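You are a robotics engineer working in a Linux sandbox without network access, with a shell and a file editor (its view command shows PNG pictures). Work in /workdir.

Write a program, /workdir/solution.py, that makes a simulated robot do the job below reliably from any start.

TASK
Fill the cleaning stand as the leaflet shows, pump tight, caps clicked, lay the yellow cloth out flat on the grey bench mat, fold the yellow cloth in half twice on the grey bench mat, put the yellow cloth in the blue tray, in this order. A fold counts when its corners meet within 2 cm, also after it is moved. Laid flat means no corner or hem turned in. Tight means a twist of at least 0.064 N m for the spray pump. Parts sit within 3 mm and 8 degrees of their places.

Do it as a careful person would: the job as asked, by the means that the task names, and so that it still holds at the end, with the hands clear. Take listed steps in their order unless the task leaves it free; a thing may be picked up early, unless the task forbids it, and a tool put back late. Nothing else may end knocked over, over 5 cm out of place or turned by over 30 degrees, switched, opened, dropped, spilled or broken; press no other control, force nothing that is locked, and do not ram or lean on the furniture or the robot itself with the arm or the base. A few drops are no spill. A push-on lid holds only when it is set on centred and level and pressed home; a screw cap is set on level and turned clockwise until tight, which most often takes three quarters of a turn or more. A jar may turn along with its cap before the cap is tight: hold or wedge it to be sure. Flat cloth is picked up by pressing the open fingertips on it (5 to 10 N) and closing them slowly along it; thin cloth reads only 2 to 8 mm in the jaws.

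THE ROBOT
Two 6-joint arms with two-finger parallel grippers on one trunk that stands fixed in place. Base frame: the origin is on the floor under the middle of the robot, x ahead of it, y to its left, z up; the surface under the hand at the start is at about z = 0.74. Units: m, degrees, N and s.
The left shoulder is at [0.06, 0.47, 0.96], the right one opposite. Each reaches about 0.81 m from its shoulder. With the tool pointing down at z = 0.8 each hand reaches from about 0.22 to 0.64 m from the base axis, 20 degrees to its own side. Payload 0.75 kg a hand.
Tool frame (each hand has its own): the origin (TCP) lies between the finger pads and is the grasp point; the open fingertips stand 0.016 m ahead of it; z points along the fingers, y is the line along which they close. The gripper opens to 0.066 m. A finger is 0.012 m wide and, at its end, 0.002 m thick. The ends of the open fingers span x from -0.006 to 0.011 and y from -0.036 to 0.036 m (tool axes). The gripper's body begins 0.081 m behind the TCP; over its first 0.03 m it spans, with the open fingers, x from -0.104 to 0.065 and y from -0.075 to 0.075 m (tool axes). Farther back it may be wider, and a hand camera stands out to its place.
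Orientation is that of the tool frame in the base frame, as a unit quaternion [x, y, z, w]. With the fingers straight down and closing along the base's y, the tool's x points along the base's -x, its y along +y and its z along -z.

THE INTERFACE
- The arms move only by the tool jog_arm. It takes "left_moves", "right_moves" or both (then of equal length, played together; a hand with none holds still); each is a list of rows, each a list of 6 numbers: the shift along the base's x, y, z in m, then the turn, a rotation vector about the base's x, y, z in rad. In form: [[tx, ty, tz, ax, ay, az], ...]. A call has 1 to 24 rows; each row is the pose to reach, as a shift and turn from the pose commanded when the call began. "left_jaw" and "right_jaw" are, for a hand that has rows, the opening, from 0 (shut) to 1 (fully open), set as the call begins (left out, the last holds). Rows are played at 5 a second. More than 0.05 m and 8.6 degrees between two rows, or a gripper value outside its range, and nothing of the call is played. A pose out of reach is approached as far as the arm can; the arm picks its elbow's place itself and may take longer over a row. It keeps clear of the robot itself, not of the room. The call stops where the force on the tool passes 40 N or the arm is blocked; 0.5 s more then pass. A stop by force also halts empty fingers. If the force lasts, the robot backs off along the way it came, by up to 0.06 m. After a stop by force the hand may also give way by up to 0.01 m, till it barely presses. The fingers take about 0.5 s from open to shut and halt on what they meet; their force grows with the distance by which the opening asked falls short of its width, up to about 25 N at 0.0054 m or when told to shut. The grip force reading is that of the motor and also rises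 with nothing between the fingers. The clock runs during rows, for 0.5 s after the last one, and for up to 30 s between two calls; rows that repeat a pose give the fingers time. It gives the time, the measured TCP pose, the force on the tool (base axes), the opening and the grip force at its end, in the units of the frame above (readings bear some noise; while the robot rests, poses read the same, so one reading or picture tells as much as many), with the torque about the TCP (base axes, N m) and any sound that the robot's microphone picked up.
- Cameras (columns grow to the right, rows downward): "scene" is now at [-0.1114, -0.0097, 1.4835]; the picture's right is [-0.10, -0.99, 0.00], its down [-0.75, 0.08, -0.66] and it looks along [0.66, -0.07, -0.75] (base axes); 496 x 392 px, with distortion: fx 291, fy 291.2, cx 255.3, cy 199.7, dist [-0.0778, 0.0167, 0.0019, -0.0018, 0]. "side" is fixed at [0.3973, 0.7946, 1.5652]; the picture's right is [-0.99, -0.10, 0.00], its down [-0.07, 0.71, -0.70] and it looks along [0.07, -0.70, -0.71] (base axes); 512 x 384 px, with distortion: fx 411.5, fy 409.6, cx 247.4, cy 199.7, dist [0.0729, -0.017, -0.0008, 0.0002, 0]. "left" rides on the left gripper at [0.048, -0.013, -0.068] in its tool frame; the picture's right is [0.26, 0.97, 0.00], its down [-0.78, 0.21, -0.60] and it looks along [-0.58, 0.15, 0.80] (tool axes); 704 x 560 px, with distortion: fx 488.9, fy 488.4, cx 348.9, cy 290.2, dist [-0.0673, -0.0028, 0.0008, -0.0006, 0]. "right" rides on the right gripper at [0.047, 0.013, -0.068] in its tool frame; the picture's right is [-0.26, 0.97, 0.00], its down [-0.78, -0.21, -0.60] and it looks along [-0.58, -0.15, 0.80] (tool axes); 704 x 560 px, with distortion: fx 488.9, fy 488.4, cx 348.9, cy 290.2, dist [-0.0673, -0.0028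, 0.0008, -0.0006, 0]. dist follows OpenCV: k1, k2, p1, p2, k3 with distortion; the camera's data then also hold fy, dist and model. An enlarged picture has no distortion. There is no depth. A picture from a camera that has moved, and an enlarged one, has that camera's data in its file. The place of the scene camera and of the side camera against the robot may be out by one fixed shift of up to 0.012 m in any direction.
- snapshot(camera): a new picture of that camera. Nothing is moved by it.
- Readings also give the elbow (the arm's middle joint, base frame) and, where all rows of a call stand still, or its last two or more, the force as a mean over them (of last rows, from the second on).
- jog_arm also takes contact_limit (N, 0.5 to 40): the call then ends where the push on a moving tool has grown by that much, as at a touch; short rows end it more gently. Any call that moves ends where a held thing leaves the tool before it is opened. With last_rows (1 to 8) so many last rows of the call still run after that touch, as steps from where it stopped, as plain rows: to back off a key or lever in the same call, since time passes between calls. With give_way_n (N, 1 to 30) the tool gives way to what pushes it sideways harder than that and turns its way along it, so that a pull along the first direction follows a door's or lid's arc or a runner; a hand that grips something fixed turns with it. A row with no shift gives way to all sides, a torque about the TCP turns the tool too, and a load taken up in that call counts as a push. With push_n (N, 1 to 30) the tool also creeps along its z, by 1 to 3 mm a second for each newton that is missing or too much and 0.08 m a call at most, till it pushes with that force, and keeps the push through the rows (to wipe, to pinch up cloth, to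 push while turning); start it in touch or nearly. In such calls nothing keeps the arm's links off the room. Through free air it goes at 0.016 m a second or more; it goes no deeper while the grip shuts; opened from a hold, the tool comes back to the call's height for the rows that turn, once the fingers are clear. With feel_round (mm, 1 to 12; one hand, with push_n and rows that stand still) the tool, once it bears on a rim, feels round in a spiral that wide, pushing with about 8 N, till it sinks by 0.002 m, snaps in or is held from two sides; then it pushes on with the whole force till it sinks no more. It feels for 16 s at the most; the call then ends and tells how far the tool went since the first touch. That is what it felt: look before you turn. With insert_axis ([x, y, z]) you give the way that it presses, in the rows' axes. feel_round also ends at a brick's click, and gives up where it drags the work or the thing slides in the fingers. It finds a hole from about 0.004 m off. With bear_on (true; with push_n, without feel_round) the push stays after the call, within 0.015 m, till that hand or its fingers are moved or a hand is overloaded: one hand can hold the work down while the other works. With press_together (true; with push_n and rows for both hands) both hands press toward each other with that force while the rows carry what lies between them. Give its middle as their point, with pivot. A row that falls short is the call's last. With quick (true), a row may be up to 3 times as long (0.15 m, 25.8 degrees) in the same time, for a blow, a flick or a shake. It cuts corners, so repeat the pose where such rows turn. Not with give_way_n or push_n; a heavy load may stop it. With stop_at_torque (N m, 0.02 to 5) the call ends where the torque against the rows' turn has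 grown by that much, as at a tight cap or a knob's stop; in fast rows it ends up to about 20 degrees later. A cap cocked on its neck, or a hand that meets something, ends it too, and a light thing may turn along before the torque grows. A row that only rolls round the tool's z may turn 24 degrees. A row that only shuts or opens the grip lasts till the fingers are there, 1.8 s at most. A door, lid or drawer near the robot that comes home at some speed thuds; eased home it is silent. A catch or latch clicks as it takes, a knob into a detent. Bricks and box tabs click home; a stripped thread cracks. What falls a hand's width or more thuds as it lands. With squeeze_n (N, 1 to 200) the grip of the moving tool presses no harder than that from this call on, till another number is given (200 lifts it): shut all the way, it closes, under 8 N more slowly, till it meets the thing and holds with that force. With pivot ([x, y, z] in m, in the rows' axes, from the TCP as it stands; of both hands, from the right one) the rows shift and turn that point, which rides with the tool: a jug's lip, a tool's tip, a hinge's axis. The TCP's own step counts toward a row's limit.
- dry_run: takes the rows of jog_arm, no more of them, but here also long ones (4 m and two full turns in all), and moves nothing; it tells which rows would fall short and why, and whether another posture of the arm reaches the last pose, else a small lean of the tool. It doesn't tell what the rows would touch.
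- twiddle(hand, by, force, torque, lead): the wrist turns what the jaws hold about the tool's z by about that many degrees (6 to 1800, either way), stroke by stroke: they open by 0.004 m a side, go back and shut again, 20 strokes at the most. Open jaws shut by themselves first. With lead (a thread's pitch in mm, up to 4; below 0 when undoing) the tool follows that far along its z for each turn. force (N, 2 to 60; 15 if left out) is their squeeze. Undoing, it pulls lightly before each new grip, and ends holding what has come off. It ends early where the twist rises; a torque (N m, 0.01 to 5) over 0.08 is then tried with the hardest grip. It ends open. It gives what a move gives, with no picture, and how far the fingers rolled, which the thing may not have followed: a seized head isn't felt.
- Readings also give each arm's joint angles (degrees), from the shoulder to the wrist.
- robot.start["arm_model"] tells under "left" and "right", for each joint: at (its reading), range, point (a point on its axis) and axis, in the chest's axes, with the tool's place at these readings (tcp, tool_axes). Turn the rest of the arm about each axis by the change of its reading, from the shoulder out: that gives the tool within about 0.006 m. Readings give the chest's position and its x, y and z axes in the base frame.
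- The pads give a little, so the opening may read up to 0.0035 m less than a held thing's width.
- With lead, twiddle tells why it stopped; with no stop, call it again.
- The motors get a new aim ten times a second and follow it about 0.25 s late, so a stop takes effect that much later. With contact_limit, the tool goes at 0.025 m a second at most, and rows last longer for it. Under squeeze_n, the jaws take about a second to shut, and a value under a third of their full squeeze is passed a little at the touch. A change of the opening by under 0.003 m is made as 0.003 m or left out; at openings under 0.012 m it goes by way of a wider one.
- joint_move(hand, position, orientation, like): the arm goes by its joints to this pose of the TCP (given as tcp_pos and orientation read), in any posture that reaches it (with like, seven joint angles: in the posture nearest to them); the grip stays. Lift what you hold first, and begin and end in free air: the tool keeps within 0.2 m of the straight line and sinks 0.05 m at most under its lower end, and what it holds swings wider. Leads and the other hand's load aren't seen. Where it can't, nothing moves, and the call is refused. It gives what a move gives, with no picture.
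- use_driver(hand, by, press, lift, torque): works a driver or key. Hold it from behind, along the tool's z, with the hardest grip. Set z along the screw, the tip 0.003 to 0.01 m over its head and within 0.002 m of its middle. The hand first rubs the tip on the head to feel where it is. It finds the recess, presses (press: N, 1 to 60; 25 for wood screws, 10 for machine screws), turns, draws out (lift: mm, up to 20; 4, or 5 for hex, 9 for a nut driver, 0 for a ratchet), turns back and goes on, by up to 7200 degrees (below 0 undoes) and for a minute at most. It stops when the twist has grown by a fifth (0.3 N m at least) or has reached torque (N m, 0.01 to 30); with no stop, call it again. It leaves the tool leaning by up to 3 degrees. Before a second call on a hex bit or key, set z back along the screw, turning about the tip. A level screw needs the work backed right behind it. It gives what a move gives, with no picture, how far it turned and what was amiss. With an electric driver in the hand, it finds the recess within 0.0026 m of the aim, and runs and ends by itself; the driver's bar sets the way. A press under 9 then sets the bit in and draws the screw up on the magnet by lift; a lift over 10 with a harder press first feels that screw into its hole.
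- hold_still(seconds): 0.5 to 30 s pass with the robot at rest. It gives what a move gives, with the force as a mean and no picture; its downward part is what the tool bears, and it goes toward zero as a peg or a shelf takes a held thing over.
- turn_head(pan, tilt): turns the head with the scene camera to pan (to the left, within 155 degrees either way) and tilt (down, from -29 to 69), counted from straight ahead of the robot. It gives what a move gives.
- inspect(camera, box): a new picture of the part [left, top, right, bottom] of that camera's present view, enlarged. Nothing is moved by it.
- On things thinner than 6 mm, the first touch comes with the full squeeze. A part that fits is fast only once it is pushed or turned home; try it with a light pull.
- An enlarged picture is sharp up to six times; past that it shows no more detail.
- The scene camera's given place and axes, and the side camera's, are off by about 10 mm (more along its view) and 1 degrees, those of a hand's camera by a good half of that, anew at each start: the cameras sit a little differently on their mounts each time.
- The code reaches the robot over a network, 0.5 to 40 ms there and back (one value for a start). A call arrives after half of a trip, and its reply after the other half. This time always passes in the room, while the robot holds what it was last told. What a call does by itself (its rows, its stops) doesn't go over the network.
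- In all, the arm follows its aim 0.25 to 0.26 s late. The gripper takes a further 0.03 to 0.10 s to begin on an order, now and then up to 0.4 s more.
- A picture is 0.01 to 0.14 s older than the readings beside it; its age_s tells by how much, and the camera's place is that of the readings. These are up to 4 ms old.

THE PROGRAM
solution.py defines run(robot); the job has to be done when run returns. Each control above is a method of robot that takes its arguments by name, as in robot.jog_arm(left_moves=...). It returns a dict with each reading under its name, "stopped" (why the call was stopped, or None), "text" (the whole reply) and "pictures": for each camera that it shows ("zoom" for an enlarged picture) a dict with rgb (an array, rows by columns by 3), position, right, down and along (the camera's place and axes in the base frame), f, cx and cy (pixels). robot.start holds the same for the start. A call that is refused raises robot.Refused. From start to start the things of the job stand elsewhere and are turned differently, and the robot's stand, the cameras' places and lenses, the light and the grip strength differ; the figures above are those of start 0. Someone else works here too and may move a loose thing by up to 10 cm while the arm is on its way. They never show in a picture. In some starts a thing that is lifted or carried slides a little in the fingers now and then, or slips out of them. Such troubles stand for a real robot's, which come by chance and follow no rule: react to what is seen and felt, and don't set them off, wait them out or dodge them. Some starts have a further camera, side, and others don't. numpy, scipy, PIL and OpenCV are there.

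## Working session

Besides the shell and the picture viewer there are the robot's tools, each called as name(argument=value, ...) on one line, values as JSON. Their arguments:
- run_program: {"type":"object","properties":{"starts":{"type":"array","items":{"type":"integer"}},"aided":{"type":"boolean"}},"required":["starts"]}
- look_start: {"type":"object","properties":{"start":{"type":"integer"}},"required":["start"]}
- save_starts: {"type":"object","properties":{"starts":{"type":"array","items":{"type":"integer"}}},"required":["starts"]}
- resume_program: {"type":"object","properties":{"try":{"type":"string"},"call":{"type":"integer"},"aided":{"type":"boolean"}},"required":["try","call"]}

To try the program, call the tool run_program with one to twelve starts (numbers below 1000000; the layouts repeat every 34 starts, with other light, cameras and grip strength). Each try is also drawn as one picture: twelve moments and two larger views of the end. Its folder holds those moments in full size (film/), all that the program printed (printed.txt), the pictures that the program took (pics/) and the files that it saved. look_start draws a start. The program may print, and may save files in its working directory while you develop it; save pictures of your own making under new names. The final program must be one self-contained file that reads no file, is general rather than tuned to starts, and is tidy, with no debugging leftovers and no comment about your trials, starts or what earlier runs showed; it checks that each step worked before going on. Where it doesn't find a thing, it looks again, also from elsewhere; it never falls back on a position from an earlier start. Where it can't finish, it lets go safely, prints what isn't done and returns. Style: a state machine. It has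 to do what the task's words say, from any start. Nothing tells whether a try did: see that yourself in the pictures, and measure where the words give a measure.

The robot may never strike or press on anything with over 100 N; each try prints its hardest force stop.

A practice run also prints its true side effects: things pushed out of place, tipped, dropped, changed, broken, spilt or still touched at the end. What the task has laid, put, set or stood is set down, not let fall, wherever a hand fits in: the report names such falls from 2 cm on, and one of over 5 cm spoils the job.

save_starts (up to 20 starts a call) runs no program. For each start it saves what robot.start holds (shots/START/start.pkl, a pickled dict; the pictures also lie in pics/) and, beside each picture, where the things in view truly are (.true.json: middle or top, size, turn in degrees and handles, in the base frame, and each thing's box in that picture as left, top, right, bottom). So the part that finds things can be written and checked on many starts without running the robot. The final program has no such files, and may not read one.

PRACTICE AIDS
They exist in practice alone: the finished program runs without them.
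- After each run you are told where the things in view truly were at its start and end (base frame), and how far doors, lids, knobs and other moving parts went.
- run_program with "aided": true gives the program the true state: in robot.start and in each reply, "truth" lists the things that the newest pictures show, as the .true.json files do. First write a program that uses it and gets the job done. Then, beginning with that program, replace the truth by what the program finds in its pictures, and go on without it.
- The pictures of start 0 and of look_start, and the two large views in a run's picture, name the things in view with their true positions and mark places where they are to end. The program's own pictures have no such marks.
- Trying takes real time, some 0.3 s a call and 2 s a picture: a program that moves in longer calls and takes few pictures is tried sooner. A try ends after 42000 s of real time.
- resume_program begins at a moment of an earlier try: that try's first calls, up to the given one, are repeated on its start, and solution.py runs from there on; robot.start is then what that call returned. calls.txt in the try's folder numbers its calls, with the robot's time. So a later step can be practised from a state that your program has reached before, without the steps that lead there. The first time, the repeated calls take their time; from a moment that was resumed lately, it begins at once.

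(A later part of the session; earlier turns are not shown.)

View /tmp/m.png

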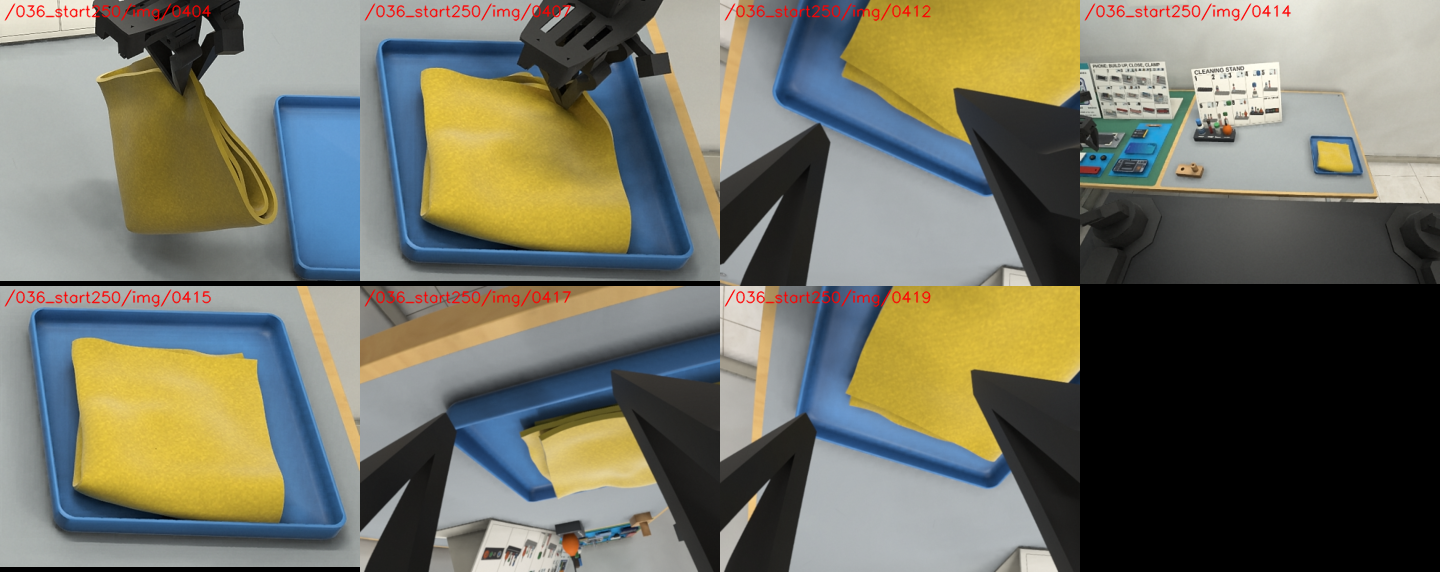

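```bash
cd /workdir/dev; sed -i "s/hidden=v.hidden,/hidden=v.hidden,greys=v.greys,/; s/s\['view'\].hidden=s\['hidden'\];/s['view'].hidden=s['hidden']; s['view'].greys=s.get('greys',{});/" t_vf.py; rm /tmp/vf_043.pkl; PYTHONPATH=.:$PYTHONPATH python3 /tmp/v6.py 043
```

```text
207:565       z [ 4.  8. 17. 24.] along [ 0.  7.  9. -7.] lat [ 0.  3. -1. -4.] true 16.1 read 15.5 [14.  8. 20.]
207:603  tray z [ 7. 11. 21. 28.] along [ 0. 14. 13. -0.] lat [  0.   2.  -6. -10.] true 18.4 read 16.6 [12. 12. 14.]
229:745       z [ 3. 11. 21. 27.] along [  0.   0.  -1. -14.] lat [ 0. -2.  6.  2.] true 14.9 read 16.0 [15.  0. 21.]
229:783  tray z [ 7. 17. 24. 32.] along [  0.   8.  10. -11.] lat [ 0. -5. -2. -8.] true 21.6 read 18.6 [16.  8. 16.]
260:492       z [ 3.  6. 16. 36.] along [ 0.  6. 12. -8.] lat [0. 3. 5. 9.] true 20.4 read 26.0 [25. 12. 26.]
260:893       z [ 3.  7. 12. 25.] along [ 0.  9. 19.  5.] lat [0. 1. 5. 0.] true 19.2 read 18.5 [14. 18. 22.]
260:930  tray z [ 7. 11. 19. 28.] along [ 0. 13. 20.  7.] lat [ 0.  3.  5. -1.] true 20.1 read 19.0 [11. 18. 20.]
262:408       z [ 3.  8. 16. 24.] along [ 0.  6.  9. -7.] lat [ 0.  1. -0.  2.] true 16.3 read 16.0 [15.  9. 22.]
262:446  tray z [ 7. 12. 19. 34.] along [  0.   5.   4. -13.] lat [ 0.  1.  1. -0.] true 18.0 read 17.6 [16.  6. 18.]
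262:570       z [ 3.  9. 13. 26.] along [ 0.  8. 22.  7.] lat [ 0.  3.  4. -3.] true 22.2 read 21.5 [14. 20. 21.]
262:591       z [ 3.  8. 13. 23.] along [ 0.  7. 22.  9.] lat [ 0.  4.  3. -2.] true 22.1 read 22.0 [12. 21. 18.]
262:712       z [ 3.  8. 22. 25.] along [ 0.  8. 13.  0.] lat [ 0.  1.  2. -2.] true 13.3 read 14.0 [13. 13. 22.]
262:750  tray z [ 7. 12. 23. 28.] along [ 0. 15. 20.  8.] lat [ 0.  1. -1. -5.] true 20.2 read 19.8 [11. 18. 18.]
262:905       z [ 3.  8. 14. 28.] along [ 0.  7. 15.  2.] lat [ 0.  1. -1. -3.] true 15.1 read 15.6 [12. 14. 18.]
262:942  tray z [ 7. 13. 20. 31.] along [ 0. 11. 18.  5.] lat [ 0. -0. -1. -6.] true 18.1 read 18.8 [12. 17. 16.]
266:529       z [ 3.  8. 13. 27.] along [ 0.  6. 18.  2.] lat [ 0.  1.  7. 13.] true 19.6 read 20.0 [16. 18. 30.]
266:766       z [ 3.  8. 16. 28.] along [ 0. 11. 13.  1.] lat [0. 3. 6. 7.] true 13.9 read 13.0 [12. 12. 26.]
266:803  tray z [ 7. 11. 21. 30.] along [ 0. 14. 16.  6.] lat [ 0. -1.  1. -0.] true 16.1 read 16.0 [10. 15. 22.]
267:667       z [ 3.  6. 13. 25.] along [ 0.  4. 14.  0.] lat [  0. -10.  -9.  -5.] true 16.4 read 14.5 [14. 10. 20.]
267:704  tray z [ 7. 10. 17. 29.] along [ 0. 10. 19.  6.] lat [ 0. -5. -7. -6.] true 20.2 read 14.9 [12.  8. 16.]
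270:382       z [ 3.  9. 17. 25.] along [ 0.  6. 10. -4.] lat [0. 6. 1. 3.] true 14.3 read 15.0 [14. 10. 24.]
270:421  tray z [ 7. 12. 22. 33.] along [ 0.  9. 10. -7.] lat [ 0.  4.  1. -0.] true 17.0 read 17.0 [16. 10. 21.]
271:394       z [ 3.  8. 15. 21.] along [ 0.  6. 15. -2.] lat [ 0.  2.  0. -2.] true 17.0 read 18.0 [17. 15. 20.]
271:551       z [ 3.  8. 16. 28.] along [ 0.  7. 11.  0.] lat [ 0.  3. -1. -2.] true 11.2 read 13.0 [12. 11. 22.]
271:588  tray z [ 7. 13. 22. 32.] along [ 0. 15. 17.  6.] lat [ 0.  2. -2. -4.] true 17.3 read 16.6 [10. 16. 18.]
278:573       z [ 3.  9. 17. 27.] along [ 0.  6. 12. -1.] lat [0. 1. 2. 4.] true 13.2 read 15.0 [14. 12. 24.]
278:609  tray z [ 7. 15. 23. 32.] along [ 0. 14. 18.  6.] lat [0. 3. 5. 4.] true 18.7 read 17.0 [11. 16. 22.]
```

View /tmp/m.png

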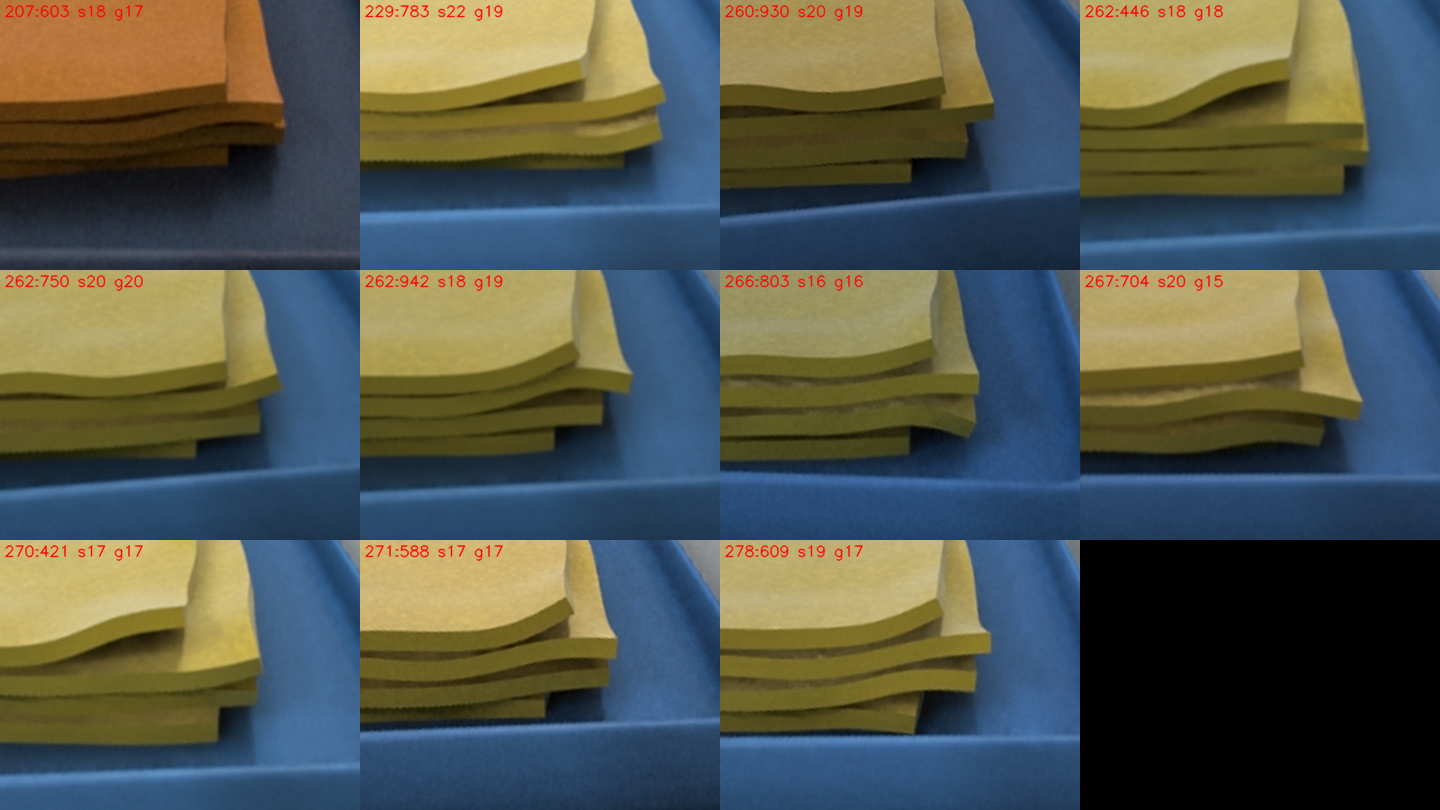

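```bash
cd /workdir/dev; cat > /tmp/v8.py <<'E'
from t_ev import *
for run in sys.argv[1:]:
  for d in sorted(glob.glob(f'/workdir/runs/{run}_start*')):
    E=events(d); ly=[]
    for k,e in enumerate(E):
        if e['tag']=='corners': ly=[]; c=e
        if e['tag']=='lying': ly.append(e)
        if e['tag']=='folded': f=e
        if e['tag']=='judge' and ly:
            C=e['C']; o=np.argsort(C[:,2]); ends=f['ends']; way=np.cross(UP,unit(ends[1]-ends[0])); a=(C[o]-C[o[0]])@way*1e3
            bias=np.array(ly[-1]['data'][:3])@way-max(ly[-1]['C'][o[:2]]@way)
            print(d.split('/')[-1].replace('_start',' ').ljust(8),'lying',[round(l['data'][3]*1e3,1) for l in ly],'tip-T',[round(float((l['tips']['right'][0]-l['C'][o[1]])@way*1e3)) for l in ly+[f]],'endbias %.1f'%(bias*1e3),'TIO',a[1:],'O-T %.0f mid-T %.0f'%(a[3]-a[1],(a[3]+a[2])/2-a[1]),'w',np.array(list(f['w'].values()))*1e3); ly=[]
E
PYTHONPATH=.:$PYTHONPATH python3 /tmp/v8.py 036 040 041 042 043 | sed 's/np.float64//g'
```

```text
036 136  lying [(133.6)] tip-T [-27, -27] endbias 9.1 TIO [ 6. 19.  4.] O-T -2 mid-T 6 w [7. 6.]
036 147  lying [(140.9)] tip-T [-29, -29] endbias 8.5 TIO [ 5. 19.  5.] O-T 0 mid-T 7 w [6. 6.]
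036 147  lying [(130.9)] tip-T [-28, -28] endbias 10.1 TIO [-3. 34. 13.] O-T 16 mid-T 27 w [8. 7.]
036 180  lying [(127.7)] tip-T [-67, -67] endbias -29.1 TIO [  5. -23. -35.] O-T -40 mid-T -34 w [6. 6.]
036 180  lying [(128.2)] tip-T [-65, -65] endbias -27.8 TIO [  8. -18. -24.] O-T -32 mid-T -29 w [9. 6.]
036 212  lying [(138.8)] tip-T [-32, -32] endbias 5.1 TIO [ 2. 12. -9.] O-T -11 mid-T -0 w [7. 7.]
036 212  lying [(141.1)] tip-T [-35, -35] endbias 4.0 TIO [ 8. 17.  1.] O-T -7 mid-T 1 w [6. 7.]
036 243  lying [(139.7)] tip-T [-37, -37] endbias 0.8 TIO [ 6. 23.  5.] O-T -1 mid-T 8 w [7. 6.]
036 243  lying [(140.3)] tip-T [-39, -39] endbias -1.5 TIO [ 8. 13. -4.] O-T -12 mid-T -3 w [11.  6.]
036 250  lying [(141.1)] tip-T [-32, -32] endbias 6.1 TIO [ 4. 19.  4.] O-T 0 mid-T 8 w [7. 7.]
036 250  lying [(137.6)] tip-T [-40, -40] endbias 0.7 TIO [ 4. 12. -4.] O-T -8 mid-T 0 w [8. 7.]
036 86   lying [(142.5)] tip-T [-36, -36] endbias -1.7 TIO [ -6.  18. -13.] O-T -7 mid-T 8 w [6. 6.]
040 98   lying [(146.4)] tip-T [-46, -46] endbias 4.6 TIO [  7.  -2. -14.] O-T -20 mid-T -14 w [8. 5.]
041 45   lying [(148.6)] tip-T [-41, -41] endbias 4.2 TIO [  4.   0. -15.] O-T -19 mid-T -11 w [9. 4.]
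042 98   lying [(147.1), (139.9)] tip-T [-41, -32, -32] endbias 3.3 TIO [ 6. 12. -3.] O-T -9 mid-T -2 w [10.  4.]
043 207  lying [(147.0), (143.1)] tip-T [-47, -42, -42] endbias -2.3 TIO [ 7.  9. -7.] O-T -13 mid-T -5 w [11.  4.]
043 229  lying [(142.9)] tip-T [-47, -47] endbias -1.1 TIO [ -0.  -1. -14.] O-T -14 mid-T -7 w [10.  6.]
043 260  lying [(138.4)] tip-T [-35, -35] endbias 6.0 TIO [ 6. 12. -9.] O-T -14 mid-T -4 w [8. 6.]
043 260  lying [(148.4), (139.6)] tip-T [-38, -31, -31] endbias 4.3 TIO [ 9. 19.  5.] O-T -4 mid-T 3 w [11.  7.]
043 262  lying [(148.5), (143.2)] tip-T [-40, -32, -32] endbias 3.5 TIO [ 6.  9. -7.] O-T -13 mid-T -5 w [10.  8.]
043 262  lying [(151.2), (138.7)] tip-T [-42, -33, -33] endbias 1.9 TIO [ 8. 22.  7.] O-T -0 mid-T 7 w [6. 7.]
043 262  lying [(148.4), (141.5)] tip-T [-39, -31, -31] endbias 3.7 TIO [ 8. 13.  0.] O-T -8 mid-T -1 w [ 9. 10.]
043 262  lying [(148.6), (140.0)] tip-T [-39, -32, -32] endbias 4.4 TIO [ 7. 15.  2.] O-T -5 mid-T 2 w [10.  7.]
043 266  lying [(149.4), (138.8)] tip-T [-48, -41, -41] endbias -4.4 TIO [ 6. 18.  2.] O-T -4 mid-T 4 w [6. 6.]
043 266  lying [(145.2)] tip-T [-44, -44] endbias -2.8 TIO [11. 12.  0.] O-T -10 mid-T -4 w [8. 7.]
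043 267  lying [(150.0), (138.0)] tip-T [-40, -31, -31] endbias 2.9 TIO [ 4. 14.  0.] O-T -3 mid-T 3 w [6. 6.]
043 270  lying [(149.9), (142.1)] tip-T [-44, -36, -36] endbias 0.9 TIO [ 6. 10. -4.] O-T -11 mid-T -4 w [ 6. 10.]
043 271  lying [(149.4), (140.6)] tip-T [-44, -34, -34] endbias -0.7 TIO [ 6. 15. -2.] O-T -8 mid-T 1 w [7. 4.]
043 271  lying [(147.7), (142.9)] tip-T [-44, -39, -39] endbias -1.0 TIO [ 7. 11.  0.] O-T -7 mid-T -1 w [9. 6.]
043 278  lying [(143.2)] tip-T [-38, -38] endbias 2.9 TIO [ 6. 12. -1.] O-T -7 mid-T -1 w [10.  6.]
```

```bash
cd /workdir/dev; cat > /tmp/v9.py <<'E'
from t_ev import *
for d in sorted(glob.glob('/workdir/runs/043_start*')):
    E=events(d); R=None
    for k,e in enumerate(E):
        if e['tag']!='stack up': continue
        R=R or Run(d.split('/')[-1]); j=[x for x in E[:k] if x['tag']=='judge'][-1]; o=np.argsort(j['C'][:,2]); dn=E[k+1]; rel=E[k+2]; j2=[x for x in E[k:] if x['tag']=='judge'][0]
        dg=unit(at_height(j['C'].mean(0)-R.T[j['n']]['yellow cloth']['centre'],0)); dg2=unit(at_height(j2['C'].mean(0)-R.T[j2['n']]['yellow cloth']['centre'],0))
        f=lambda x,g:(x['C'][o[1:]]-x['C'][o[0]])@g*1e3
        tip=dn['tips']['right'][0]
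        mids=[(np.array(R.T[n]['yellow cloth']['centre'])@dg2-j2['C'].mean(0)@dg2)*1e3 for n in range(e['n'],j2['n']) if R.L[n][0]=='jog_arm'][:7]
        print(d.split('start')[-1],'diag TIO before',f(j,dg),'released',f(rel,dg2),'patted',f(j2,dg2),'| down: c-tip',(dn['C'][o]-tip)@dg2*1e3,'z',(dn['C'][o,2]-TABLE)*1e3,'tipz %.0f'%((tip[2]-TABLE)*1e3),'| after c-tip',(rel['C'][o]-tip)@dg2*1e3,'w %.1f'%(dn['w']['right']*1e3))
E
PYTHONPATH=.:$PYTHONPATH python3 /tmp/v9.py; cd ../runs; python3 ../dev/mont.py /tmp/m.png 4 360 $(for s in 229 262 271 278; do for t in "stack up" "stack down"; do n=$(grep "TRUE $t" 043_start$s/notes.txt | head -1 | sed 's/^\[\([0-9]*\).*/\1/'); printf "043_start$s/img/%04d.png " $n; done; done)
```

```text
207 diag TIO before [ 2.  7. -1.] released [ 9. 13.  7.] patted [ 9. 14.  7.] | down: c-tip [ 7.  5.  7. -0.] z [33. 41. 62. 63.] tipz 28 | after c-tip [38. 47. 51. 44.] w 9.0
229 diag TIO before [  2.  -5. -12.] released [ 9.  8. -4.] patted [ 9.  8. -2.] | down: c-tip [7. 7. 7. 1.] z [32. 43. 62. 62.] tipz 29 | after c-tip [41. 50. 48. 37.] w 8.0
260 diag TIO before [ 6. 10.  3.] released [ 9. 12.  7.] patted [ 8. 12.  6.] | down: c-tip [ 1.  1.  1. -5.] z [33. 35. 42. 61.] tipz 29 | after c-tip [32. 40. 43. 39.] w 8.3
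262 diag TIO before [ 3.  7. -6.] released [ 3.  3. -9.] patted [ 3.  2. -9.] | down: c-tip [ 0. -0. -0. -5.] z [30. 38. 48. 62.] tipz 29 | after c-tip [40. 43. 42. 31.] w 8.2
262 diag TIO before [5. 7. 2.] released [12. 16. 10.] patted [11. 15.  9.] | down: c-tip [ 1.  1. -0. -5.] z [31. 43. 63. 62.] tipz 29 | after c-tip [30. 42. 46. 40.] w 7.4
262 diag TIO before [ 4. 11.  4.] released [ 8. 13.  7.] patted [ 8. 14.  8.] | down: c-tip [ 0. -0. -1. -5.] z [30. 40. 50. 64.] tipz 29 | after c-tip [29. 37. 43. 37.] w 7.6
266 diag TIO before [ 5.  4. -5.] released [11. 12.  5.] patted [11. 11.  5.] | down: c-tip [7. 7. 8. 2.] z [32. 35. 60. 58.] tipz 27 | after c-tip [38. 49. 49. 42.] w 8.1
267 diag TIO before [10. 16.  4.] released [11. 19.  9.] patted [11. 19.  8.] | down: c-tip [ 2.  1.  2. -4.] z [28. 34. 46. 63.] tipz 29 | after c-tip [31. 41. 49. 40.] w 7.8
270 diag TIO before [ 0.  6. -5.] released [ 4.  6. -7.] patted [ 3.  7. -5.] | down: c-tip [ 4.  4.  4. -2.] z [34. 39. 64. 62.] tipz 30 | after c-tip [41. 44. 47. 34.] w 8.2
271 diag TIO before [3. 8. 2.] released [10. 13.  6.] patted [10. 14.  7.] | down: c-tip [ 4.  3.  4. -2.] z [32. 41. 59. 64.] tipz 31 | after c-tip [35. 45. 49. 42.] w 8.2
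278 diag TIO before [ 3.  6. -4.] released [7. 9. 1.] patted [8. 9. 2.] | down: c-tip [ 3.  2.  1. -3.] z [34. 45. 62. 62.] tipz 32 | after c-tip [40. 46. 48. 40.] w 8.3
```

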